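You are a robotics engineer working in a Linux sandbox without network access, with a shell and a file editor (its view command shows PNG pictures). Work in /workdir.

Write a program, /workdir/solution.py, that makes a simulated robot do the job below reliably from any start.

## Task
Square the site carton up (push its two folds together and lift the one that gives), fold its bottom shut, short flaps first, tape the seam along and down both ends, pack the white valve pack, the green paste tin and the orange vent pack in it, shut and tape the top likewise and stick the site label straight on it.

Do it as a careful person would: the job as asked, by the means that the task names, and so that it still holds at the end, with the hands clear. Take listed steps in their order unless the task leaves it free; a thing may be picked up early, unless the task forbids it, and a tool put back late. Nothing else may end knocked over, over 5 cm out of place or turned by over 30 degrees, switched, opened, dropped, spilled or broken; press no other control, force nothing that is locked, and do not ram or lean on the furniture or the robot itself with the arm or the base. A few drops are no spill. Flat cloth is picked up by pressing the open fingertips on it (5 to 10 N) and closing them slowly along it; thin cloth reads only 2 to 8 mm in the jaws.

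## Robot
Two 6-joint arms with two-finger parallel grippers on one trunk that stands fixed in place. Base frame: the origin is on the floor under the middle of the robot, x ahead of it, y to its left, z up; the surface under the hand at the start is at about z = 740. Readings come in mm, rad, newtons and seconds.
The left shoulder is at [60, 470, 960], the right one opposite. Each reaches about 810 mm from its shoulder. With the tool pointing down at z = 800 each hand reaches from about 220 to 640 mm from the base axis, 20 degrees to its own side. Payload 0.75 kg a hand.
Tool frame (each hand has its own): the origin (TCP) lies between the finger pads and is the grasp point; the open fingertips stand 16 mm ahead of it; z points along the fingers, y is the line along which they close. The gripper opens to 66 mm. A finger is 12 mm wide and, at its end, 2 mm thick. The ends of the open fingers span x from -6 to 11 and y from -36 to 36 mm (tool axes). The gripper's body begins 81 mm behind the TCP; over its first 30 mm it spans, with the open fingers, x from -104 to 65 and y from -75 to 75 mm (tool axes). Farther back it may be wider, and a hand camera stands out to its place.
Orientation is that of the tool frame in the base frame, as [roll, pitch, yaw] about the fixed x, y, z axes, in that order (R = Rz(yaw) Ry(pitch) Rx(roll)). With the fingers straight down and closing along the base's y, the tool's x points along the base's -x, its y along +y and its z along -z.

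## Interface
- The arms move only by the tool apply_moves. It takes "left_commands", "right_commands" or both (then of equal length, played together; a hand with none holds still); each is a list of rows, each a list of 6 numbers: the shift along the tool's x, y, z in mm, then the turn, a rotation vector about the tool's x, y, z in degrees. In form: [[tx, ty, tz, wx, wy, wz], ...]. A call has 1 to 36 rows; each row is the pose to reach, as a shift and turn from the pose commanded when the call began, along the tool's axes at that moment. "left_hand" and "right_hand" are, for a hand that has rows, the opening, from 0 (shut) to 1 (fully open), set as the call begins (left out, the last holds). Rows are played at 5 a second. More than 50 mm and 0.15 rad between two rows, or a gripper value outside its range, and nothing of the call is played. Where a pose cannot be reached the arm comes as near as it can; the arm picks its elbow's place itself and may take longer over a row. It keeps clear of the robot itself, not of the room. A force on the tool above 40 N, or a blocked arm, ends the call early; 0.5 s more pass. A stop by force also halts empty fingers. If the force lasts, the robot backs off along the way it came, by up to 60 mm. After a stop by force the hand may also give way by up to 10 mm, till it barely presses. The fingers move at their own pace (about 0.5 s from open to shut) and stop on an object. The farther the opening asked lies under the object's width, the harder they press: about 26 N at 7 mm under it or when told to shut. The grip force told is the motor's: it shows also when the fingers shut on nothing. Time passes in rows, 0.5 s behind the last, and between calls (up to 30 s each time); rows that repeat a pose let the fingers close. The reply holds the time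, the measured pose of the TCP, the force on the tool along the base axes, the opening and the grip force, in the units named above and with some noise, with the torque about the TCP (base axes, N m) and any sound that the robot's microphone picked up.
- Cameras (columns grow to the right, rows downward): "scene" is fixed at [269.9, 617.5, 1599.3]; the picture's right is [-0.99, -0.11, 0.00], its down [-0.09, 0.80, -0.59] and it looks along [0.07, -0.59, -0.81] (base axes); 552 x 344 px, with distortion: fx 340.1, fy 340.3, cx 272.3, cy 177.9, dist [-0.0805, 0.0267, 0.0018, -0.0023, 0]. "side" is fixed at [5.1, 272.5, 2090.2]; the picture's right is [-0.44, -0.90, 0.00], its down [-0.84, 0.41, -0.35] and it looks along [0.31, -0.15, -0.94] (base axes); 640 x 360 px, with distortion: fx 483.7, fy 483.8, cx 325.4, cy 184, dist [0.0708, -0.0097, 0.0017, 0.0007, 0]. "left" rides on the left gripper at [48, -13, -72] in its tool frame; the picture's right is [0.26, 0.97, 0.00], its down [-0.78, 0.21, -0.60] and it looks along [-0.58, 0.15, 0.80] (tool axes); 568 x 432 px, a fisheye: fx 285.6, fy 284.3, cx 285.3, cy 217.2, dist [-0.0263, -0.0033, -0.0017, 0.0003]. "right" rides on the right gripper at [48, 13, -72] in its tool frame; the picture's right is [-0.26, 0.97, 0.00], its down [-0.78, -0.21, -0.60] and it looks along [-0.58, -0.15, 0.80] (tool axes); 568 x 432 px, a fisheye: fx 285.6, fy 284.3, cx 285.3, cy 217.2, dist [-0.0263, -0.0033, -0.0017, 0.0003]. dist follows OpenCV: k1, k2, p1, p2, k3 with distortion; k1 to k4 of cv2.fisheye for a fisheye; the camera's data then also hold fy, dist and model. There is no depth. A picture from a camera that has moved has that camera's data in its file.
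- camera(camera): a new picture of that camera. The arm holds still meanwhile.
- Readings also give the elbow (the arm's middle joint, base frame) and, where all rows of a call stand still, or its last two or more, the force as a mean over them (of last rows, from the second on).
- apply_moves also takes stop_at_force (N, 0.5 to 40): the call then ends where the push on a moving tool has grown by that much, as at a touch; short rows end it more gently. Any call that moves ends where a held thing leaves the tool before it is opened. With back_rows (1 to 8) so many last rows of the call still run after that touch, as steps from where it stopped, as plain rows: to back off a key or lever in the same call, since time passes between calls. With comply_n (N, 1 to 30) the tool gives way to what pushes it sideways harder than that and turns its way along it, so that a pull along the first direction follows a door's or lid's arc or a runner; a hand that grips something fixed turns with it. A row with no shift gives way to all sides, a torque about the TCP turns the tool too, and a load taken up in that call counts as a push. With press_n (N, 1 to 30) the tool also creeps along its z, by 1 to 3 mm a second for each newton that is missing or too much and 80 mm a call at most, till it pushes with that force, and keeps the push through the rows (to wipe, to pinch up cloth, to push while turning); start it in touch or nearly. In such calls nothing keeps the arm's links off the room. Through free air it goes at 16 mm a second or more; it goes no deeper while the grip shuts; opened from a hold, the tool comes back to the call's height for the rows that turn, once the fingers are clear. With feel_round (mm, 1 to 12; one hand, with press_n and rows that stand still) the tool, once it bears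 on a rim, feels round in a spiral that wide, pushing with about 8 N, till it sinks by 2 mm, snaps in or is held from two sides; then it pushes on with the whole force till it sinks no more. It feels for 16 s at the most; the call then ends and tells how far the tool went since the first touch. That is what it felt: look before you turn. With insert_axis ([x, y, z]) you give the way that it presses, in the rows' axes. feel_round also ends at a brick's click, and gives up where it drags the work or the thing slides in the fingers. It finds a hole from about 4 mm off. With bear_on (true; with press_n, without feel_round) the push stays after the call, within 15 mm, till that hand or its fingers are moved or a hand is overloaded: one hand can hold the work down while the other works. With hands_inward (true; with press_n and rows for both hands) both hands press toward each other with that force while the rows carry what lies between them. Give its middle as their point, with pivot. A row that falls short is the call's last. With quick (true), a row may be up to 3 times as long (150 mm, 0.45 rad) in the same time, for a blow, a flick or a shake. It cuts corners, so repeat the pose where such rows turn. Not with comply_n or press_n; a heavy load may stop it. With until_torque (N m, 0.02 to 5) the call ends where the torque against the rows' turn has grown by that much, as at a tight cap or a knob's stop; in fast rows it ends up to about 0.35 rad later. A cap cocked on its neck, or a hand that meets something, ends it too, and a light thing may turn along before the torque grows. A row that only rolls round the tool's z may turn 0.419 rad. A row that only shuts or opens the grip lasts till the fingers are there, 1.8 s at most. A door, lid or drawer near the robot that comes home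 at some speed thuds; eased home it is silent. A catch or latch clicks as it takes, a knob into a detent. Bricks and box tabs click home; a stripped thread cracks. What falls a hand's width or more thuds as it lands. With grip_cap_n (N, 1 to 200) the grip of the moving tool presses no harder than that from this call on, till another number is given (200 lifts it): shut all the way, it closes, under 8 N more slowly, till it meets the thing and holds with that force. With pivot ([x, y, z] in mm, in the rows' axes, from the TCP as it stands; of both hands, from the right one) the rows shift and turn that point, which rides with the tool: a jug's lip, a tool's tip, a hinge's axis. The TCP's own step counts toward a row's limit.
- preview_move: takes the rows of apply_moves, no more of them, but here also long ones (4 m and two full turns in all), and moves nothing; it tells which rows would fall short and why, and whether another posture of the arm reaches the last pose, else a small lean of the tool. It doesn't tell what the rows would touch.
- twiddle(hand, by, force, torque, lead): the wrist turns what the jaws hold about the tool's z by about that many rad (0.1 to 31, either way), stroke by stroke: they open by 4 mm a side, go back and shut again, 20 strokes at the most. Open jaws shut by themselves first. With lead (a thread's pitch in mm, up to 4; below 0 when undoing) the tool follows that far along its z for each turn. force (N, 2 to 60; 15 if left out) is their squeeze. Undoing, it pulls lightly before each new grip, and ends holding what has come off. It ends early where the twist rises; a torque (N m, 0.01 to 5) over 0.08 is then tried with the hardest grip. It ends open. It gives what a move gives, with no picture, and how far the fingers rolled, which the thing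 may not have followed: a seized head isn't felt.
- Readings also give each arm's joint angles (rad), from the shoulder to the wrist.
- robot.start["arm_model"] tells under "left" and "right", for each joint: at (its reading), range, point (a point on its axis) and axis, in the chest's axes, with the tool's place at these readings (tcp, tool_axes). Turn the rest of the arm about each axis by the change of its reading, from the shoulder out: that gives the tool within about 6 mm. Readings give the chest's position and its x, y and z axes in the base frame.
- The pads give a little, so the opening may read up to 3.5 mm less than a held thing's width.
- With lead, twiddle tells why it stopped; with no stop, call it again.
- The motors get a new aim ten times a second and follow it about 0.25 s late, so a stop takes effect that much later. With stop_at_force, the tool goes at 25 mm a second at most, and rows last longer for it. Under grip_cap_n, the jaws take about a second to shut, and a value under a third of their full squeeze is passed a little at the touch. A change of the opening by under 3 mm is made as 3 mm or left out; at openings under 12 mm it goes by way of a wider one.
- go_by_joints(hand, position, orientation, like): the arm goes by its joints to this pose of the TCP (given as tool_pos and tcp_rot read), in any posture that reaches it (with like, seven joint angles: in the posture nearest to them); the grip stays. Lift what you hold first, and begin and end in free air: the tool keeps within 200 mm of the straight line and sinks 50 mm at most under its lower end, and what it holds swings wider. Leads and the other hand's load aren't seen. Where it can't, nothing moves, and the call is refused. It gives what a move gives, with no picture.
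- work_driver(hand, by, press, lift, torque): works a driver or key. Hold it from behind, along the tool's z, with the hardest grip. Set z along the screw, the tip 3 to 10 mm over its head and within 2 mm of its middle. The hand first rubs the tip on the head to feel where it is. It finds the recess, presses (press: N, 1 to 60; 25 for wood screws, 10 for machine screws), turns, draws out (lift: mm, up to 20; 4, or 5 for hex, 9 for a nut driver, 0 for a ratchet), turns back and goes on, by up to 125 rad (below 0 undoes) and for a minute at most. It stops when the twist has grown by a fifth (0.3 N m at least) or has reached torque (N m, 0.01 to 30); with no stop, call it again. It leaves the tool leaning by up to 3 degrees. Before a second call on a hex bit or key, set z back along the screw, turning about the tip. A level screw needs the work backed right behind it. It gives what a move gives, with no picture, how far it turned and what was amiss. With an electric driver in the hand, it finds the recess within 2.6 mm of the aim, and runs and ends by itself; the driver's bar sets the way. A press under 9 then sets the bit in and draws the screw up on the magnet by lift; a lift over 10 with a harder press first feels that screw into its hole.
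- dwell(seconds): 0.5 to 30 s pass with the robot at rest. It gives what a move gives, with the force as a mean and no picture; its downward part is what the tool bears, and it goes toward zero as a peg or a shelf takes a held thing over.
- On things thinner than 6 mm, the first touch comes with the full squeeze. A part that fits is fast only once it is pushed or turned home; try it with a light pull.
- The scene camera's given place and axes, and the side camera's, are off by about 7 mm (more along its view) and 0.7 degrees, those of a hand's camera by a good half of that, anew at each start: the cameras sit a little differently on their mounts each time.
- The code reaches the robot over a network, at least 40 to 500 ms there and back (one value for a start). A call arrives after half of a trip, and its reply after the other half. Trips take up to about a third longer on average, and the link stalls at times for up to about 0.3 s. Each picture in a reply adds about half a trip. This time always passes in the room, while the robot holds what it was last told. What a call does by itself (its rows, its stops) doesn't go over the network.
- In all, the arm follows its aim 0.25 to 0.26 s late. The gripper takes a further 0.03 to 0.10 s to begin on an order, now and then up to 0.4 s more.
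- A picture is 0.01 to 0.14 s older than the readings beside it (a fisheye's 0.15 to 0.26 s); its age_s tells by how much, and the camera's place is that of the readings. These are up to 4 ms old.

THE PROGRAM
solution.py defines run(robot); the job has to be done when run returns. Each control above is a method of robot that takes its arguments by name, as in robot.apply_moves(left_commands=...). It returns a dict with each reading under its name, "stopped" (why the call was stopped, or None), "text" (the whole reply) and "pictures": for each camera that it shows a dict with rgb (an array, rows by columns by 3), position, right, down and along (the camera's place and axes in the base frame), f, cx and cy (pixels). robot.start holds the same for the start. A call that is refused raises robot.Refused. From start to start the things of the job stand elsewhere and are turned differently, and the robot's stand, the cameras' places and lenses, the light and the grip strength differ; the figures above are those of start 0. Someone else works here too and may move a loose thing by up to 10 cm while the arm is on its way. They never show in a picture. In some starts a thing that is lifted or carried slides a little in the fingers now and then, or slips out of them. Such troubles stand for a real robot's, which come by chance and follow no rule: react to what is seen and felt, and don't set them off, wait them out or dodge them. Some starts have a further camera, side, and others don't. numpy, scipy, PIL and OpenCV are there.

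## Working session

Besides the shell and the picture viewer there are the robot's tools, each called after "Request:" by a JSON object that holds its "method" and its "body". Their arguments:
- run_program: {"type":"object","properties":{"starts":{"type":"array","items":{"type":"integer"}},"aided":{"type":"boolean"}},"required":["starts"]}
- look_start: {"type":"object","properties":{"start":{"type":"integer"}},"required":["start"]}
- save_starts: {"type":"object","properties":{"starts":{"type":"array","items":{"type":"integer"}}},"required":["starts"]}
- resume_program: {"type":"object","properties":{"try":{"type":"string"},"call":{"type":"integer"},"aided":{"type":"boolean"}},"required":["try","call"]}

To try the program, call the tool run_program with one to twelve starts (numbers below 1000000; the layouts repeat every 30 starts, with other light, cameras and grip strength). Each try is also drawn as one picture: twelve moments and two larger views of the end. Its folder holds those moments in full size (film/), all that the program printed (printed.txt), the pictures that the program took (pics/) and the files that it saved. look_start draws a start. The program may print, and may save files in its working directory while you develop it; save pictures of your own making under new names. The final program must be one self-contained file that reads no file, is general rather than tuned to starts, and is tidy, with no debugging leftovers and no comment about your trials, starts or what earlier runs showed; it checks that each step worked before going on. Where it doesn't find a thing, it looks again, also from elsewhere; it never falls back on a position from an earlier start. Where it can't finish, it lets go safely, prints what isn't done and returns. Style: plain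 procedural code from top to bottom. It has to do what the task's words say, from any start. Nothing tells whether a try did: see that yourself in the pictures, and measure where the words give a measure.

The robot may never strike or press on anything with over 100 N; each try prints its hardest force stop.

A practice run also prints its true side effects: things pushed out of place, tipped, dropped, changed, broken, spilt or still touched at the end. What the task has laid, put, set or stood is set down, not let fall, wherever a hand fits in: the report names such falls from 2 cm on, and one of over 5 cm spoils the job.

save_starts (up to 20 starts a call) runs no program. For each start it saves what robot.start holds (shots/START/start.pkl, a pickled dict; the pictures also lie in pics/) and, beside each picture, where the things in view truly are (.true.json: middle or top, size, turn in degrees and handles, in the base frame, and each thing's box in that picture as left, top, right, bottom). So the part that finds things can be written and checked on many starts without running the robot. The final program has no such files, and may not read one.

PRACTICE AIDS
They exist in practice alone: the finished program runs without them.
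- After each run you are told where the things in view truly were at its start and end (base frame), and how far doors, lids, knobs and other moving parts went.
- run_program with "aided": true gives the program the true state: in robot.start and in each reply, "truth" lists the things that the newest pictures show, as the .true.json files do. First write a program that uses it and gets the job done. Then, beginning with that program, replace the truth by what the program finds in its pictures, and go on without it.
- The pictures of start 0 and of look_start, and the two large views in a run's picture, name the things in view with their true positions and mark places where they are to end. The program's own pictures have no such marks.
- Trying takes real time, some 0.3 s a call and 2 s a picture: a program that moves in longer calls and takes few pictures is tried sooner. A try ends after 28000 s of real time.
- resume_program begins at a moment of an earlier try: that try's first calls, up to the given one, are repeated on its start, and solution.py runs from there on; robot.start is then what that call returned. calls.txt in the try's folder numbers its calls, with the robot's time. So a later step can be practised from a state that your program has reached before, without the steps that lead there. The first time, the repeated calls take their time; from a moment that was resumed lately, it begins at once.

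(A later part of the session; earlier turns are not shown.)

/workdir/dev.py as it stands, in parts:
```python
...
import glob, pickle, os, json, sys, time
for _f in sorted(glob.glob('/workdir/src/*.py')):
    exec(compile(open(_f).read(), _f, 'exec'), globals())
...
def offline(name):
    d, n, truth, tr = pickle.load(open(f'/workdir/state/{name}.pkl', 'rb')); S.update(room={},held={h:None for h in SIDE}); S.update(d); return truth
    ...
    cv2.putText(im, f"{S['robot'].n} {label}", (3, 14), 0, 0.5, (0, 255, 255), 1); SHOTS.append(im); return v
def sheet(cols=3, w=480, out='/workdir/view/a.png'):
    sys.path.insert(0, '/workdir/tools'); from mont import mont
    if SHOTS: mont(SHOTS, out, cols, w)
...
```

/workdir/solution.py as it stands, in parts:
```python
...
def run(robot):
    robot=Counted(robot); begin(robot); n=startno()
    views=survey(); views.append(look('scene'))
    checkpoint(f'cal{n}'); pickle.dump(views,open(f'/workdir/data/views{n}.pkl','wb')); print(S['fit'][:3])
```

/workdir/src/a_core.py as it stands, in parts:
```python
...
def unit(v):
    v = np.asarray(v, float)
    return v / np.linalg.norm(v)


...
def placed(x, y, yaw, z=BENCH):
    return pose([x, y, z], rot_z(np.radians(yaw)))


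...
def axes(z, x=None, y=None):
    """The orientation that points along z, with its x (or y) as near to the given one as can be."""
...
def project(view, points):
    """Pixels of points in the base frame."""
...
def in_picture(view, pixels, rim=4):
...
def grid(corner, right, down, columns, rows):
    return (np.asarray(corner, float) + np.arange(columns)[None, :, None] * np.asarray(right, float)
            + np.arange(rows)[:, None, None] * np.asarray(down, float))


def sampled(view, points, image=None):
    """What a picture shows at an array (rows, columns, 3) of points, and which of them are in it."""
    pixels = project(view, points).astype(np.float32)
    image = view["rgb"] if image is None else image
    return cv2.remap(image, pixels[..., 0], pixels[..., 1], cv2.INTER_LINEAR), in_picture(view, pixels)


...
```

Request:
{"method": "run_program", "body": {"starts": [0,1,2,6,8,13,16,21], "aided": true}}

```text
start 0: the program ran to its end; ended at 95 s after 46 calls; force stops 0; side effects: none; picture: runs/049_start0/film.png
truly, at the start (base frame, mm): site carton middle [462.0, -67.0, 742.0], turned -129.0 degrees; white valve pack middle [324.0, 153.0, 759.0], turned -93.0 degrees; site carton inside top [428.0, -39.0, 818.0], turned -129.0 degrees; green paste tin middle [417.0, 369.0, 758.0], turned 136.0 degrees; orange vent pack middle [303.0, 369.0, 756.0], turned 7.0 degrees; site label middle [481.0, 210.0, 815.0], turned -122.0 degrees; site carton back bottom flap middle [299.0, -127.0, 751.0], turned to 0.0 degrees (shut 90.0, open 0.0); site carton back wall middle [368.0, -184.0, 751.0], turned to 178.0 degrees (shut 90.0, open 0.0); site carton front bottom flap middle [393.0, -11.0, 742.0], turned to 0.0 degrees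 (shut 90.0, open 0.0); site carton left bottom flap middle [419.0, 14.0, 748.0], turned to 0.0 degrees (shut 90.0, open 0.0); site carton left wall middle [484.0, -40.0, 748.0], turned to 2.0 degrees (shut 90.0, open 0.0); site carton back top flap middle [436.0, -240.0, 751.0], turned to 0.0 degrees (shut 90.0, open 0.0); label feeder middle [503.0, 196.0, 777.0], turned -122.0 degrees; site carton front top flap middle [531.0, -123.0, 742.0], turned to 0.0 degrees (shut 90.0, open 0.0); site carton left top flap middle [550.0, -94.0, 748.0], turned to 0.0 degrees (shut 90.0, open 0.0); blue tape gun middle [409.0, -432.0, 769.0], turned 14.0 degrees
truly, at the end (base frame, mm): white valve pack middle [324.0, 153.0, 759.0], turned -93.0 degrees; site carton inside top [428.0, -39.0, 818.0], turned -129.0 degrees; green paste tin middle [417.0, 369.0, 758.0], turned 136.0 degrees; orange vent pack middle [303.0, 369.0, 756.0], turned 7.0 degrees; site label middle [481.0, 210.0, 815.0], turned -122.0 degrees; blue tape gun middle [409.0, -432.0, 769.0], turned 14.0 degrees; site carton right top flap middle [411.0, -264.0, 744.0], turned to -0.0 degrees (shut 90.0, open 0.0)
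truly, parts that move: site carton back bottom flap turns from 90 (shut) to 0 (open) degrees: 0 at the start, 0 to 0 on the way, 0 at the end; site carton back wall turns from 90 (shut) to 0 (open) degrees: 178 at the start, 178 to 178 on the way, 178 at the end; site carton front bottom flap turns from 90 (shut) to 0 (open) degrees: 0 at the start, 0 to 0 on the way, 0 at the end; site carton left bottom flap turns from 90 (shut) to 0 (open) degrees: 0 at the start, 0 to 0 on the way, 0 at the end; site carton left wall turns from 90 (shut) to 0 (open) degrees: 2 at the start, 2 to 2 on the way, 2 at the end; site carton back top flap turns from 90 (shut) to 0 (open) degrees: 0 at the start, 0 to 0 on the way, 0 at the end; site carton front top flap turns from 90 (shut) to 0 (open) degrees: 0 at the start, 0 to 0 on the way, 0 at the end; site carton left top flap turns from 90 (shut) to 0 (open) degrees: 0 at the start, 0 to 0 on the way, 0 at the end
CHECKPOINT cal0 try 049_start0 call 46
(45, 2549, np.float64(0.9803599923342405))

start 1: the program ran to its end; ended at 113 s after 46 calls; force stops 0; side effects: none; picture: runs/049_start1/film.png
truly, at the start (base frame, mm): site carton middle [291.0, -157.0, 742.0], turned -75.0 degrees; white valve pack middle [283.0, 149.0, 759.0], turned -95.0 degrees; site carton inside top [248.0, -168.0, 818.0], turned -75.0 degrees; green paste tin middle [378.0, 182.0, 758.0], turned 69.0 degrees; orange vent pack middle [307.0, 47.0, 756.0], turned -37.0 degrees; site label middle [499.0, 118.0, 815.0], turned -79.0 degrees; site carton back wall middle [330.0, -302.0, 751.0], turned to 178.0 degrees (shut 90.0, open 0.0); site carton back top flap middle [415.0, -279.0, 751.0], turned to 0.0 degrees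 (shut 90.0, open 0.0); label feeder middle [524.0, 123.0, 777.0], turned -79.0 degrees; site carton front top flap middle [377.0, -134.0, 742.0], turned to 0.0 degrees (shut 90.0, open 0.0); site carton right wall middle [339.0, -336.0, 744.0], turned to 2.0 degrees (shut 90.0, open 0.0); site carton right top flap middle [421.0, -314.0, 744.0], turned to -0.0 degrees (shut 90.0, open 0.0); site carton left wall middle [282.0, -123.0, 748.0], turned to 2.0 degrees (shut 90.0, open 0.0); site carton left top flap middle [364.0, -101.0, 748.0], turned to 0.0 degrees (shut 90.0, open 0.0); site carton back bottom flap middle [244.0, -325.0, 751.0], turned to 0.0 degrees (shut 90.0, open 0.0); site carton front bottom flap middle [205.0, -180.0, 742.0], turned to 0.0 degrees (shut 90.0, open 0.0)
truly, at the end (base frame, mm): white valve pack middle [283.0, 149.0, 759.0], turned -95.0 degrees; site carton inside top [248.0, -168.0, 818.0], turned -75.0 degrees; green paste tin middle [378.0, 182.0, 758.0], turned 69.0 degrees; orange vent pack middle [307.0, 47.0, 756.0], turned -37.0 degrees; site label middle [499.0, 118.0, 815.0], turned -79.0 degrees; blue tape gun middle [469.0, -487.0, 769.0], turned 10.0 degrees; site carton right wall middle [339.0, -336.0, 744.0], turned to 2.0 degrees (shut 90.0, open 0.0); site carton right bottom flap middle [256.0, -358.0, 744.0], turned to -0.0 degrees (shut 90.0, open 0.0); site carton back wall middle [330.0, -302.0, 751.0], turned to 178.0 degrees (shut 90.0, open 0.0); site carton back bottom flap middle [244.0, -325.0, 751.0], turned to 0.0 degrees (shut 90.0, open 0.0); site carton right top flap middle [421.0, -314.0, 744.0], turned to -0.0 degrees (shut 90.0, open 0.0); site carton back top flap middle [415.0, -279.0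, 751.0], turned to 0.0 degrees (shut 90.0, open 0.0)
truly, parts that move: site carton back wall turns from 90 (shut) to 0 (open) degrees: 178 at the start, 178 to 178 on the way, 178 at the end; site carton back top flap turns from 90 (shut) to 0 (open) degrees: 0 at the start, 0 to 0 on the way, 0 at the end; site carton front top flap turns from 90 (shut) to 0 (open) degrees: 0 at the start, 0 to 0 on the way, 0 at the end; site carton right wall turns from 90 (shut) to 0 (open) degrees: 2 at the start, 2 to 2 on the way, 2 at the end; site carton right top flap turns from 90 (shut) to 0 (open) degrees: -0 at the start, -0 to -0 on the way, -0 at the end; site carton left wall turns from 90 (shut) to 0 (open) degrees: 2 at the start, 2 to 2 on the way, 2 at the end; site carton left top flap turns from 90 (shut) to 0 (open) degrees: 0 at the start, 0 to 0 on the way, 0 at the end; site carton back bottom flap turns from 90 (shut) to 0 (open) degrees: 0 at the start, 0 to 0 on the way, 0 at the end
CHECKPOINT cal1 try 049_start1 call 46
(54, 3426, np.float64(0.5840086524374442))

start 2: the program ran to its end; ended at 111 s after 46 calls; force stops 0; side effects: none; picture: runs/049_start2/film.png
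truly, at the start (base frame, mm): site carton middle [440.0, -182.0, 742.0], turned -64.0 degrees; white valve pack middle [422.0, 49.0, 759.0], turned -157.0 degrees; site carton inside top [400.0, -202.0, 818.0], turned -64.0 degrees; green paste tin middle [297.0, 72.0, 758.0], turned 47.0 degrees; orange vent pack middle [311.0, 218.0, 756.0], turned 43.0 degrees; site label middle [556.0, 100.0, 815.0], turned -59.0 degrees; site carton left bottom flap middle [348.0, -188.0, 748.0], turned to 0.0 degrees (shut 90.0, open 0.0); site carton left wall middle [425.0, -150.0, 748.0], turned to 2.0 degrees (shut 90.0, open 0.0); site carton front bottom flap middle [361.0, -221.0, 742.0], turned to 0.0 degrees (shut 90.0, open 0.0); site carton left top flap middle [501.0, -113.0, 748.0], turned to 0.0 degrees (shut 90.0, open 0.0); site carton front top flap middle [520.0, -142.0, 742.0], turned to 0.0 degrees (shut 90.0, open 0.0); site carton back bottom flap middle [427.0, -356.0, 751.0], turned to 0.0 degrees (shut 90.0, open 0.0); site carton back wall middle [507.0, -316.0, 751.0], turned to 178.0 degrees (shut 90.0, open 0.0); label feeder middle [578.0, 113.0, 777.0], turned -59.0 degrees; site carton back top flap middle [586.0, -277.0, 751.0], turned to 0.0 degrees (shut 90.0, open 0.0); blue tape gun middle [469.0, -557.0, 769.0], turned 29.0 degrees
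truly, at the end (base frame, mm): site carton middle [440.0, -182.0, 742.0], turned -64.0 degrees; white valve pack middle [422.0, 49.0, 759.0], turned -157.0 degrees; site carton inside top [400.0, -202.0, 818.0], turned -64.0 degrees; green paste tin middle [297.0, 72.0, 758.0], turned 47.0 degrees; orange vent pack middle [311.0, 218.0, 756.0], turned 43.0 degrees; site label middle [556.0, 100.0, 815.0], turned -59.0 degrees; blue tape gun middle [469.0, -557.0, 769.0], turned 29.0 degrees; site carton back bottom flap middle [427.0, -356.0, 751.0], turned to 0.0 degrees (shut 90.0, open 0.0); site carton back wall middle [507.0, -316.0, 751.0], turned to 178.0 degrees (shut 90.0, open 0.0)
truly, parts that move: site carton left bottom flap turns from 90 (shut) to 0 (open) degrees: 0 at the start, 0 to 0 on the way, 0 at the end; site carton left wall turns from 90 (shut) to 0 (open) degrees: 2 at the start, 2 to 2 on the way, 2 at the end; site carton front bottom flap turns from 90 (shut) to 0 (open) degrees: 0 at the start, 0 to 0 on the way, 0 at the end; site carton left top flap turns from 90 (shut) to 0 (open) degrees: 0 at the start, 0 to 0 on the way, 0 at the end; site carton front top flap turns from 90 (shut) to 0 (open) degrees: 0 at the start, 0 to 0 on the way, 0 at the end; site carton back bottom flap turns from 90 (shut) to 0 (open) degrees: 0 at the start, 0 to 0 on the way, 0 at the end; site carton back wall turns from 90 (shut) to 0 (open) degrees: 178 at the start, 178 to 178 on the way, 178 at the end; site carton back top flap turns from 90 (shut) to 0 (open) degrees: 0 at the start, 0 to 0 on the way, 0 at the end
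CHECKPOINT cal2 try 049_start2 call 46
(50, 3308, np.float64(0.9310714455474054))

start 6: the program ran to its end; ended at 112 s after 46 calls; force stops 0; side effects: none; picture: runs/049_start6/film.png
truly, at the start (base frame, mm): white valve pack middle [357.0, 89.0, 759.0], turned 55.0 degrees; site carton inside top [484.0, -220.0, 818.0], turned -101.0 degrees; green paste tin middle [457.0, 204.0, 758.0], turned -17.0 degrees; orange vent pack middle [562.0, 146.0, 756.0], turned -82.0 degrees; site label middle [580.0, 0.0, 815.0], turned -90.0 degrees; site carton left bottom flap middle [452.0, -178.0, 748.0], turned to 0.0 degrees (shut 90.0, open 0.0); site carton front bottom flap middle [441.0, -211.0, 742.0], turned to 0.0 degrees (shut 90.0, open 0.0); site carton back bottom flap middle [413.0, -359.0, 751.0], turned to 0.0 degrees (shut 90.0, open 0.0); site carton left wall middle [535.0, -194.0, 748.0], turned to 2.0 degrees (shut 90.0, open 0.0); label feeder middle [606.0, 0.0, 777.0], turned -90.0 degrees; site carton back wall middle [500.0, -376.0, 751.0], turned to 178.0 degrees (shut 90.0, open 0.0); site carton left top flap middle [618.0, -210.0, 748.0], turned to 0.0 degrees (shut 90.0, open 0.0); site carton right wall middle [493.0, -410.0, 744.0], turned to 2.0 degrees (shut 90.0, open 0.0); site carton front top flap middle [615.0, -245.0, 742.0], turned to 0.0 degrees (shut 90.0, open 0.0)
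truly, at the end (base frame, mm): white valve pack middle [357.0, 89.0, 759.0], turned 55.0 degrees; site carton inside top [484.0, -220.0, 818.0], turned -101.0 degrees; green paste tin middle [457.0, 204.0, 758.0], turned -17.0 degrees; orange vent pack middle [562.0, 146.0, 756.0], turned -82.0 degrees; site label middle [580.0, 0.0, 815.0], turned -90.0 degrees; blue tape gun middle [469.0, -631.0, 769.0], turned 10.0 degrees; site carton back bottom flap middle [413.0, -359.0, 751.0], turned to 0.0 degrees (shut 90.0, open 0.0); site carton right wall middle [493.0, -410.0, 744.0], turned to 2.0 degrees (shut 90.0, open 0.0); site carton back wall middle [500.0, -376.0, 751.0], turned to 178.0 degrees (shut 90.0, open 0.0); site carton back top flap middle [587.0, -392.0, 751.0], turned to 0.0 degrees (shut 90.0, open 0.0)
truly, parts that move: site carton left bottom flap turns from 90 (shut) to 0 (open) degrees: 0 at the start, 0 to 0 on the way, 0 at the end; site carton front bottom flap turns from 90 (shut) to 0 (open) degrees: 0 at the start, 0 to 0 on the way, 0 at the end; site carton back bottom flap turns from 90 (shut) to 0 (open) degrees: 0 at the start, 0 to 0 on the way, 0 at the end; site carton left wall turns from 90 (shut) to 0 (open) degrees: 2 at the start, 2 to 2 on the way, 2 at the end; site carton back wall turns from 90 (shut) to 0 (open) degrees: 178 at the start, 178 to 178 on the way, 178 at the end; site carton left top flap turns from 90 (shut) to 0 (open) degrees: 0 at the start, 0 to 0 on the way, 0 at the end; site carton right wall turns from 90 (shut) to 0 (open) degrees: 2 at the start, 2 to 2 on the way, 2 at the end; site carton front top flap turns from 90 (shut) to 0 (open) degrees: 0 at the start, 0 to 0 on the way, 0 at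 the end
CHECKPOINT cal6 try 049_start6 call 46
(51, 2476, np.float64(0.6421271374409991))

start 8: the program ran to its end; ended at 100 s after 46 calls; force stops 0; side effects: none; picture: runs/049_start8/film.png
truly, at the start (base frame, mm): white valve pack middle [437.0, 188.0, 759.0], turned 77.0 degrees; site carton inside top [492.0, -154.0, 818.0], turned -95.0 degrees; green paste tin middle [501.0, 67.0, 758.0], turned -51.0 degrees; orange vent pack middle [617.0, 264.0, 756.0], turned -139.0 degrees; site label middle [630.0, 100.0, 815.0], turned -90.0 degrees; site carton front bottom flap middle [448.0, -150.0, 742.0], turned to 0.0 degrees (shut 90.0, open 0.0); site carton left bottom flap middle [455.0, -115.0, 748.0], turned to 0.0 degrees (shut 90.0, open 0.0); site carton back bottom flap middle [436.0, -299.0, 751.0], turned to 0.0 degrees (shut 90.0, open 0.0); site carton left wall middle [540.0, -122.0, 748.0], turned to 2.0 degrees (shut 90.0, open 0.0); site carton back wall middle [525.0, -307.0, 751.0], turned to 178.0 degrees (shut 90.0, open 0.0); site carton left top flap middle [624.0, -129.0, 748.0], turned to 0.0 degrees (shut 90.0, open 0.0); site carton front top flap middle [625.0, -165.0, 742.0], turned to 0.0 degrees (shut 90.0, open 0.0); site carton back top flap middle [613.0, -314.0, 751.0], turned to 0.0 degrees (shut 90.0, open 0.0); label feeder middle [656.0, 100.0, 777.0], turned -90.0 degrees; blue tape gun middle [519.0, -531.0, 769.0], turned 10.0 degrees
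truly, at the end (base frame, mm): white valve pack middle [437.0, 188.0, 759.0], turned 77.0 degrees; site carton inside top [492.0, -154.0, 818.0], turned -95.0 degrees; green paste tin middle [501.0, 67.0, 758.0], turned -51.0 degrees; orange vent pack middle [617.0, 264.0, 756.0], turned -139.0 degrees; site label middle [630.0, 100.0, 815.0], turned -90.0 degrees; blue tape gun middle [519.0, -531.0, 769.0], turned 10.0 degrees; site carton right bottom flap middle [437.0, -335.0, 744.0], turned to -0.0 degrees (shut 90.0, open 0.0); site carton back bottom flap middle [436.0, -299.0, 751.0], turned to 0.0 degrees (shut 90.0, open 0.0); site carton back wall middle [525.0, -307.0, 751.0], turned to 178.0 degrees (shut 90.0, open 0.0)
truly, parts that move: site carton front bottom flap turns from 90 (shut) to 0 (open) degrees: 0 at the start, 0 to 0 on the way, 0 at the end; site carton left bottom flap turns from 90 (shut) to 0 (open) degrees: 0 at the start, 0 to 0 on the way, 0 at the end; site carton back bottom flap turns from 90 (shut) to 0 (open) degrees: 0 at the start, 0 to 0 on the way, 0 at the end; site carton left wall turns from 90 (shut) to 0 (open) degrees: 2 at the start, 2 to 2 on the way, 2 at the end; site carton back wall turns from 90 (shut) to 0 (open) degrees: 178 at the start, 178 to 178 on the way, 178 at the end; site carton left top flap turns from 90 (shut) to 0 (open) degrees: 0 at the start, 0 to 0 on the way, 0 at the end; site carton front top flap turns from 90 (shut) to 0 (open) degrees: 0 at the start, 0 to 0 on the way, 0 at the end; site carton back top flap turns from 90 (shut) to 0 (open) degrees: 0 at the start, 0 to 0 on the way, 0 at the end
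CHECKPOINT cal8 try 049_start8 call 46
(43, 2164, np.float64(0.6207935944661871))

start 13: the program ran to its end; ended at 96 s after 46 calls; force stops 0; side effects: none; picture: runs/049_start13/film.png
truly, at the start (base frame, mm): site carton middle [500.0, -203.0, 742.0], turned -62.0 degrees; white valve pack middle [391.0, -10.0, 759.0], turned -180.0 degrees; site carton inside top [460.0, -224.0, 818.0], turned -62.0 degrees; green paste tin middle [395.0, 219.0, 758.0], turned 18.0 degrees; orange vent pack middle [404.0, 119.0, 756.0], turned -120.0 degrees; site label middle [505.0, 40.0, 815.0], turned -104.0 degrees; site carton front bottom flap middle [421.0, -244.0, 742.0], turned to 0.0 degrees (shut 90.0, open 0.0); site carton left bottom flap middle [408.0, -212.0, 748.0], turned to 0.0 degrees (shut 90.0, open 0.0); site carton back bottom flap middle [491.0, -377.0, 751.0], turned to 0.0 degrees (shut 90.0, open 0.0); label feeder middle [530.0, 34.0, 777.0], turned -104.0 degrees; site carton left wall middle [483.0, -172.0, 748.0], turned to 2.0 degrees (shut 90.0, open 0.0); site carton back wall middle [570.0, -335.0, 751.0], turned to 178.0 degrees (shut 90.0, open 0.0); site carton left top flap middle [558.0, -132.0, 748.0], turned to 0.0 degrees (shut 90.0, open 0.0); site carton front top flap middle [578.0, -161.0, 742.0], turned to 0.0 degrees (shut 90.0, open 0.0); site carton back top flap middle [648.0, -294.0, 751.0], turned to 0.0 degrees (shut 90.0, open 0.0); blue tape gun middle [573.0, -595.0, 769.0], turned 33.0 degrees
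truly, at the end (base frame, mm): white valve pack middle [391.0, -10.0, 759.0], turned -180.0 degrees; site carton inside top [460.0, -224.0, 818.0], turned -62.0 degrees; green paste tin middle [395.0, 219.0, 758.0], turned 18.0 degrees; orange vent pack middle [404.0, 119.0, 756.0], turned -120.0 degrees; site label middle [505.0, 40.0, 815.0], turned -104.0 degrees; site carton back bottom flap middle [491.0, -377.0, 751.0], turned to 0.0 degrees (shut 90.0, open 0.0); blue tape gun middle [573.0, -595.0, 769.0], turned 33.0 degrees
truly, parts that move: site carton front bottom flap turns from 90 (shut) to 0 (open) degrees: 0 at the start, 0 to 0 on the way, 0 at the end; site carton left bottom flap turns from 90 (shut) to 0 (open) degrees: 0 at the start, 0 to 0 on the way, 0 at the end; site carton back bottom flap turns from 90 (shut) to 0 (open) degrees: 0 at the start, 0 to 0 on the way, 0 at the end; site carton left wall turns from 90 (shut) to 0 (open) degrees: 2 at the start, 2 to 2 on the way, 2 at the end; site carton back wall turns from 90 (shut) to 0 (open) degrees: 178 at the start, 178 to 178 on the way, 178 at the end; site carton left top flap turns from 90 (shut) to 0 (open) degrees: 0 at the start, 0 to 0 on the way, 0 at the end; site carton front top flap turns from 90 (shut) to 0 (open) degrees: 0 at the start, 0 to 0 on the way, 0 at the end; site carton back top flap turns from 90 (shut) to 0 (open) degrees: 0 at the start, 0 to 0 on the way, 0 at the end
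CHECKPOINT cal13 try 049_start13 call 46
(42, 2053, np.float64(0.6770178710590355))

start 16: the program ran to its end; ended at 95 s after 46 calls; force stops 0; side effects: none; picture: runs/049_start16/film.png
truly, at the start (base frame, mm): white valve pack middle [326.0, 12.0, 759.0], turned 38.0 degrees; site carton inside top [445.0, -165.0, 818.0], turned -130.0 degrees; green paste tin middle [440.0, 244.0, 758.0], turned -98.0 degrees; orange vent pack middle [324.0, 177.0, 756.0], turned -76.0 degrees; site label middle [481.0, 121.0, 815.0], turned -105.0 degrees; site carton back bottom flap middle [315.0, -251.0, 751.0], turned to 0.0 degrees (shut 90.0, open 0.0); site carton back wall middle [383.0, -308.0, 751.0], turned to 178.0 degrees (shut 90.0, open 0.0); site carton right bottom flap middle [295.0, -281.0, 744.0], turned to -0.0 degrees (shut 90.0, open 0.0); label feeder middle [506.0, 114.0, 777.0], turned -105.0 degrees; site carton front bottom flap middle [411.0, -136.0, 742.0], turned to 0.0 degrees (shut 90.0, open 0.0); site carton right wall middle [360.0, -335.0, 744.0], turned to 2.0 degrees (shut 90.0, open 0.0); site carton left bottom flap middle [436.0, -112.0, 748.0], turned to 0.0 degrees (shut 90.0, open 0.0); site carton left wall middle [502.0, -166.0, 748.0], turned to 2.0 degrees (shut 90.0, open 0.0); site carton back top flap middle [451.0, -365.0, 751.0], turned to 0.0 degrees (shut 90.0, open 0.0); site carton right top flap middle [426.0, -390.0, 744.0], turned to -0.0 degrees (shut 90.0, open 0.0); site carton front top flap middle [547.0, -250.0, 742.0], turned to 0.0 degrees (shut 90.0, open 0.0)
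truly, at the end (base frame, mm): white valve pack middle [326.0, 12.0, 759.0], turned 38.0 degrees; site carton inside top [445.0, -165.0, 818.0], turned -130.0 degrees; green paste tin middle [440.0, 244.0, 758.0], turned -98.0 degrees; orange vent pack middle [324.0, 177.0, 756.0], turned -76.0 degrees; site label middle [481.0, 121.0, 815.0], turned -105.0 degrees; blue tape gun middle [440.0, -549.0, 769.0], turned 3.0 degrees; site carton right top flap middle [426.0, -390.0, 744.0], turned to -0.0 degrees (shut 90.0, open 0.0); site carton back top flap middle [451.0, -365.0, 751.0], turned to 0.0 degrees (shut 90.0, open 0.0); site carton right wall middle [360.0, -335.0, 744.0], turned to 2.0 degrees (shut 90.0, open 0.0); site carton back wall middle [383.0, -308.0, 751.0], turned to 178.0 degrees (shut 90.0, open 0.0); site carton right bottom flap middle [295.0, -281.0, 744.0], turned to -0.0 degrees (shut 90.0, open 0.0); site carton back bottom flap middle [315.0, -251.0, 751.0], turned to 0.0 degrees (shut 90.0, open 0.0)
truly, parts that move: site carton back bottom flap turns from 90 (shut) to 0 (open) degrees: 0 at the start, 0 to 0 on the way, 0 at the end; site carton back wall turns from 90 (shut) to 0 (open) degrees: 178 at the start, 178 to 178 on the way, 178 at the end; site carton right bottom flap turns from 90 (shut) to 0 (open) degrees: -0 at the start, -0 to -0 on the way, -0 at the end; site carton front bottom flap turns from 90 (shut) to 0 (open) degrees: 0 at the start, 0 to 0 on the way, 0 at the end; site carton right wall turns from 90 (shut) to 0 (open) degrees: 2 at the start, 2 to 2 on the way, 2 at the end; site carton left bottom flap turns from 90 (shut) to 0 (open) degrees: 0 at the start, 0 to 0 on the way, 0 at the end; site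 carton left wall turns from 90 (shut) to 0 (open) degrees: 2 at the start, 2 to 2 on the way, 2 at the end; site carton back top flap turns from 90 (shut) to 0 (open) degrees: 0 at the start, 0 to 0 on the way, 0 at the end
CHECKPOINT cal16 try 049_start16 call 46
(49, 3153, np.float64(0.6785742421459047))

start 21: the program ran to its end; ended at 101 s after 46 calls; force stops 0; side effects: none; picture: runs/049_start21/film.png
truly, at the start (base frame, mm): white valve pack middle [362.0, 57.0, 759.0], turned -162.0 degrees; site carton inside top [525.0, -214.0, 818.0], turned -90.0 degrees; green paste tin middle [528.0, 188.0, 758.0], turned 128.0 degrees; orange vent pack middle [380.0, -46.0, 756.0], turned -35.0 degrees; site label middle [482.0, 15.0, 815.0], turned -89.0 degrees; label feeder middle [508.0, 16.0, 777.0], turned -89.0 degrees; site carton left bottom flap middle [485.0, -179.0, 748.0], turned to 0.0 degrees (shut 90.0, open 0.0); site carton front bottom flap middle [481.0, -214.0, 742.0], turned to 0.0 degrees (shut 90.0, open 0.0); site carton back bottom flap middle [482.0, -364.0, 751.0], turned to 0.0 degrees (shut 90.0, open 0.0); site carton left wall middle [570.0, -179.0, 748.0], turned to 2.0 degrees (shut 90.0, open 0.0); site carton back wall middle [571.0, -364.0, 751.0], turned to 178.0 degrees (shut 90.0, open 0.0); site carton left top flap middle [655.0, -178.0, 748.0], turned to 0.0 degrees (shut 90.0, open 0.0); site carton front top flap middle [659.0, -213.0, 742.0], turned to 0.0 degrees (shut 90.0, open 0.0); site carton back top flap middle [660.0, -363.0, 751.0], turned to 0.0 degrees (shut 90.0, open 0.0)
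truly, at the end (base frame, mm): white valve pack middle [362.0, 57.0, 759.0], turned -162.0 degrees; site carton inside top [525.0, -214.0, 818.0], turned -90.0 degrees; green paste tin middle [528.0, 188.0, 758.0], turned 128.0 degrees; orange vent pack middle [380.0, -46.0, 756.0], turned -35.0 degrees; site label middle [482.0, 15.0, 815.0], turned -89.0 degrees; blue tape gun middle [538.0, -632.0, 769.0], turned 20.0 degrees; site carton back bottom flap middle [482.0, -364.0, 751.0], turned to 0.0 degrees (shut 90.0, open 0.0); site carton back wall middle [571.0, -364.0, 751.0], turned to 178.0 degrees (shut 90.0, open 0.0)
truly, parts that move: site carton left bottom flap turns from 90 (shut) to 0 (open) degrees: 0 at the start, 0 to 0 on the way, 0 at the end; site carton front bottom flap turns from 90 (shut) to 0 (open) degrees: 0 at the start, 0 to 0 on the way, 0 at the end; site carton back bottom flap turns from 90 (shut) to 0 (open) degrees: 0 at the start, 0 to 0 on the way, 0 at the end; site carton left wall turns from 90 (shut) to 0 (open) degrees: 2 at the start, 2 to 2 on the way, 2 at the end; site carton back wall turns from 90 (shut) to 0 (open) degrees: 178 at the start, 178 to 178 on the way, 178 at the end; site carton left top flap turns from 90 (shut) to 0 (open) degrees: 0 at the start, 0 to 0 on the way, 0 at the end; site carton front top flap turns from 90 (shut) to 0 (open) degrees: 0 at the start, 0 to 0 on the way, 0 at the end; site carton back top flap turns from 90 (shut) to 0 (open) degrees: 0 at the start, 0 to 0 on the way, 0 at the end
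CHECKPOINT cal21 try 049_start21 call 46
(46, 2419, np.float64(0.4078711068746583))
```

```bash
cd /workdir
cat > /tmp/t.py <<'EOF'
import sys; sys.path.insert(0,'/workdir')
from dev import *
ims=[]
for n in (0,1,2,6,8,13,16,21):
    T=offline(f'cal{n}'); V=pickle.load(open(f'data/views{n}.pkl','rb'))
    print(n,S['fit'][3][:6],S['fit'][3][12:18],[(k,t['centre'],t['yaw']) for k,t in T.items() if not any(w in k for w in('site carton ','site label','feeder','gun','valve','tin','vent')) and k!='site carton'])
    P=grid([900,600,BENCH],-3*Y,-3*X,500,250); st=[]
    for v in V[:14]:
        im,ok=sampled(v,P); ok&=np.linalg.norm(P-v['place'][:3,3],axis=2)<2.2*(v['place'][2,3]-BENCH); im=im.astype(float); im[~ok|(im.max(2)<45)]=np.nan; st.append(im)
    m=np.nan_to_num(np.nanmedian(st,0)).astype(np.uint8)[:,:,::-1].copy()
    for x in range(200,900,100): cv2.putText(m,str(x),(0,int((900-x)/3)+4),0,.35,(0,255,255))
    cv2.putText(m,str(n),(470,15),0,.5,(0,255,255)); ims.append(m)
cv2.imwrite('view/a.png',np.vstack([np.hstack(ims[i:i+3]+[ims[0]*0]*(3-len(ims[i:i+3]))) for i in(0,3,6)]))
EOF
python /tmp/t.py 2>&1 | grep -v Warn
```

```text
  m=np.nan_to_num(np.nanmedian(st,0)).astype(np.uint8)[:,:,::-1].copy()
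0 [ 0.6 -0.   0.1 -2.7  1.6 -3.6] [ 0.   0.5 -0.6  0.6  1.5  2.1] [('carton leaflet', [729.0, -212.0, 873.0], -102.0)]
1 [-1.1  0.  -0.1  1.   1.6 -0.3] [ 1.2  0.4 -0.5 -1.4 -1.6  0.3] [('carton leaflet', [772.0, -277.0, 873.0], -91.0)]
2 [ 0.7 -0.2  0.2  0.5 -0.4  6.3] [ 0.2 -0.2  1.2 -3.   1.3  3.3] [('carton leaflet', [813.0, -204.0, 873.0], -92.0)]
6 [ 0.1  0.  -0.  -1.9  0.8  0.5] [ 0.4 -0.1  0.1  0.4 -1.9 -1.9] [('carton leaflet', [849.0, -340.0, 873.0], -90.0)]
8 [ 2.2  0.1 -0.  -4.  -1.6  1.9] [ 0.4 -0.2  0.8 -2.7  0.6 -4.1] [('carton leaflet', [899.0, -240.0, 873.0], -90.0)]
13 [-0.2  0.1  0.1 -1.2  1.9 -2. ] [-0.4 -0.3  0.4  2.7 -0.7 -0.8] [('carton leaflet', [876.0, -374.0, 873.0], -92.0)]
16 [ 0.1  0.   0.1 -1.2  0.8  2.6] [ 1.2  0.1 -0.6 -3.1  0.9 -1.6] [('carton leaflet', [765.0, -301.0, 873.0], -102.0)]
21 [-0.  -0.  -0.1  0.1  0.8 -0.2] [ 0.4 -0.3  0.6 -1.2 -0.1 -0.3] [('carton leaflet', [848.0, -367.0, 873.0], -94.0)]
```

View /workdir/view/a.png

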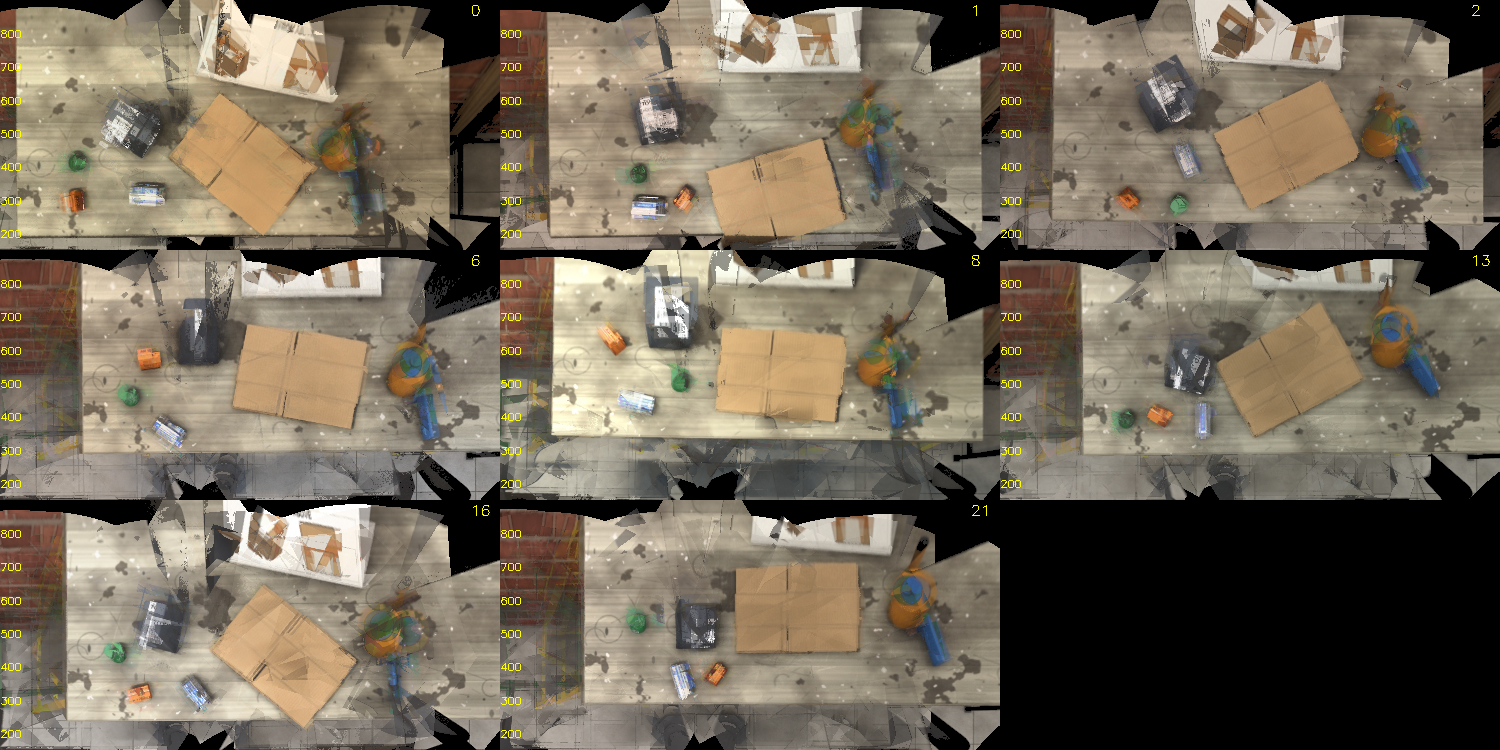

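```bash
cd /workdir && cp state/views4.pkl data/views4.pkl
cat > /tmp/t.py <<'EOF'
import sys; sys.path.insert(0,'/workdir')
from dev import *
import matplotlib
EOF
python /tmp/t.py; cat > /tmp/t.py <<'EOF'
import sys; sys.path.insert(0,'/workdir')
from dev import *
np.set_printoptions(precision=2)
acc={}
for n in (0,1,2,6,8,13,16,21):
    T=offline(f'cal{n}'); V=pickle.load(open(f'data/views{n}.pkl','rb')); ws=[]
    P=lambda k:placed(*T[k]['centre'][:2],T[k]['yaw'],T[k]['centre'][2])
    for v in V:
        im=cv2.GaussianBlur(v['rgb'],(0,0),.7).astype(np.float32)
        B=grid([360,-600,BENCH],12*X,12*Y,25,78); c,ok=sampled(v,B,im); c=c[ok]; c=c[(c.min(1)>60)&(c.max(1)<1.45*c.min(1))]
        if len(c)<50: continue
        w=np.median(c,0); ws.append(w)
        def add(name,pts):
            c,ok=sampled(v,pts,im); c=c[ok]; c=c[c.max(1)>0]; L=np.log((c+4)/(w+4)); acc.setdefault(name,[]).append(np.c_[L[:,0]-L[:,1],L[:,2]-L[:,1],L[:,1]])
        add('bench',B); face=lambda M,a,b,z,cx=0,cy=0:at(M,grid([cx-a/2,cy-b/2,z],a/9*X,b/9*Y,10,10))
        if np.linalg.norm(v['place'][:3,3]-P('site carton')[:3,3])<700 or v['name']=='scene': add('carton',face(P('site carton'),330,220,8,75))
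        for k,a,b,z in(('white valve pack',80,38,19),('green paste tin',32,32,18),('orange vent pack',50,32,16),('site label',60,100,0)): add(k,face(P(k),a,b,z))
        add('feeder',face(P('label feeder'),100,15,38,0,48)); add('handle',face(P('blue tape gun'),90,10,10,-90,-18)); add('roll',face(P('blue tape gun'),10,30,24,75,7))
    print(n,np.array(ws)[[0,1,7,8,-1]].round().tolist())
for k,a in acc.items():
    a=np.vstack(a); a=a[a[:,2]>(-1.6 if k in('feeder','handle') else -.9)]; print('%-17s'%k,len(a),*[np.percentile(a[:,i],[5,20,50,80,95]) for i in range(3)])
EOF
python /tmp/t.py
```

```text
0 [[158.0, 148.0, 120.0], [143.0, 134.0, 108.0], [165.0, 147.0, 116.0], [176.0, 158.0, 127.0], [136.0, 122.0, 100.0]]
1 [[150.0, 133.0, 113.0], [183.0, 163.0, 138.0], [152.0, 144.0, 126.0], [149.0, 142.0, 123.0], [133.0, 125.0, 110.0]]
2 [[134.0, 123.0, 108.0], [134.0, 122.0, 105.0], [134.0, 125.0, 109.0], [137.0, 127.0, 110.0], [138.0, 122.0, 102.0]]
6 [[173.0, 158.0, 135.0], [176.0, 161.0, 139.0], [157.0, 147.0, 128.0], [157.0, 147.0, 129.0], [131.0, 131.0, 116.0]]
8 [[218.0, 208.0, 176.0], [204.0, 196.0, 166.0], [177.0, 167.0, 140.0], [181.0, 172.0, 145.0], [173.0, 154.0, 133.0]]
13 [[159.0, 151.0, 134.0], [141.0, 134.0, 116.0], [138.0, 133.0, 115.0], [124.0, 120.0, 105.0], [108.0, 104.0, 94.0]]
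16 [[165.0, 158.0, 143.0], [166.0, 158.0, 143.0], [179.0, 168.0, 150.0], [141.0, 132.0, 119.0], [148.0, 138.0, 124.0]]
21 [[168.0, 157.0, 140.0], [158.0, 147.0, 130.0], [143.0, 134.0, 115.0], [138.0, 129.0, 113.0], [150.0, 138.0, 122.0]]
bench             126109 [-0.08 -0.01  0.01  0.14  0.17] [-0.22 -0.17 -0.01  0.02  0.16] [-0.7  -0.25  0.02  0.16  0.32]
carton            5912 [0.07 0.13 0.14 0.15 0.17] [-0.21 -0.19 -0.17 -0.16 -0.05] [-0.38  0.01  0.1   0.19  0.26]
white valve pack  6433 [-0.3  -0.12 -0.05 -0.03 -0.01] [0.06 0.08 0.12 0.25 0.47] [-0.59  0.15  0.39  0.51  0.6 ]
green paste tin   5851 [-0.68 -0.6  -0.48 -0.29 -0.04] [-0.32 -0.28 -0.21 -0.11  0.1 ] [-0.43  0.05  0.14  0.23  0.33]
orange vent pack  6244 [-0.04 -0.01  0.19  0.39  0.49] [-0.53 -0.4  -0.12  0.05  0.12] [-0.5  -0.08  0.1   0.38  0.52]
site label        5664 [-0.07 -0.07 -0.05 -0.04 -0.02] [0.09 0.11 0.13 0.16 0.18] [-0.53  0.21  0.43  0.54  0.62]
feeder            7290 [-0.1  -0.08 -0.05 -0.    0.05] [-0.    0.06  0.13  0.18  0.2 ] [-1.49 -1.24 -0.38 -0.23  0.11]
handle            5385 [-0.56 -0.49 -0.37 -0.19  0.07] [0.   0.31 0.46 0.53 0.56] [-1.38 -0.55 -0.27 -0.13 -0.01]
roll              5931 [-0.56 -0.23  0.21  0.33  0.37] [-0.78 -0.58 -0.18  0.4   0.56] [-0.69 -0.34 -0.21 -0.07  0.04]Traceback (most recent call last):
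  File "/tmp/t.py", line 3, in <module>
    import matplotlib
ModuleNotFoundError: No module named 'matplotlib'
```

```bash
cd /workdir && cat > /tmp/t.py <<'EOF'
import sys; sys.path.insert(0,'/workdir')
from dev import *
c=[]
for n in (0,1,2,6,8,13,16,21):
    T=offline(f'cal{n}'); V=pickle.load(open(f'data/views{n}.pkl','rb')); t=T['blue tape gun']; G=placed(*t['centre'][:2],t['yaw'],t['centre'][2])
    for i,v in enumerate(V[:14]):
        px=project(v,at(G,[[-153,-18,0],[153,-50,0],[31,62,0],[31,-50,0]]))
        if in_picture(v,px,15).all():
            e=at(inv(G),v['place'][:3,3]); dark=(sampled(v,at(G,grid([-150,-50,0],10*X,10*Y,30,11)))[0].max(2)<45).mean(); c.append((dark,n,i,e.round(),v,G))
c.sort(key=lambda r:r[0]); ims=[]
pick=[min(c[:25],key=lambda r:np.hypot(*r[3][:2]))]+[max(c[:25],key=lambda r:r[3]@d) for d in([0,1,-1],[0,-1,-1],[-1,0,-1])]
for d,n,i,e,v,G in pick:
    print(n,i,e,d)
    w=unit(-e); Rv=axes(w,x=X) if abs(w[0])<.7 else axes(w,x=Y)
    P=grid(-175*Rv[:,0]-90*Rv[:,1],Rv[:,0]/2.2,Rv[:,1]/2.2,770,396) if ims else grid([-175,90,15],X/2.2,-Y/2.2,770,396)
    m=sampled(v,at(G,P))[0][:,:,::-1].copy()
    if not ims:
        for x in range(-150,175,50): cv2.line(m,(int((x+175)*2.2),0),(int((x+175)*2.2),396),(0,255,255),1)
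        for y in(-50,0,50): cv2.line(m,(0,int((90-y)*2.2)),(770,int((90-y)*2.2)),(0,255,255),1)
    ims.append(m)
cv2.imwrite('view/a.png',np.vstack([np.hstack(ims[:2]),np.hstack(ims[2:])]))
EOF
python /tmp/t.py
```

```text
0 7 [  53. -136.  271.] 0.021212121212121213
6 0 [ 229. 1163.  274.] 0.0
0 7 [  53. -136.  271.] 0.021212121212121213
8 13 [-268.   28.  280.] 0.024242424242424242
```

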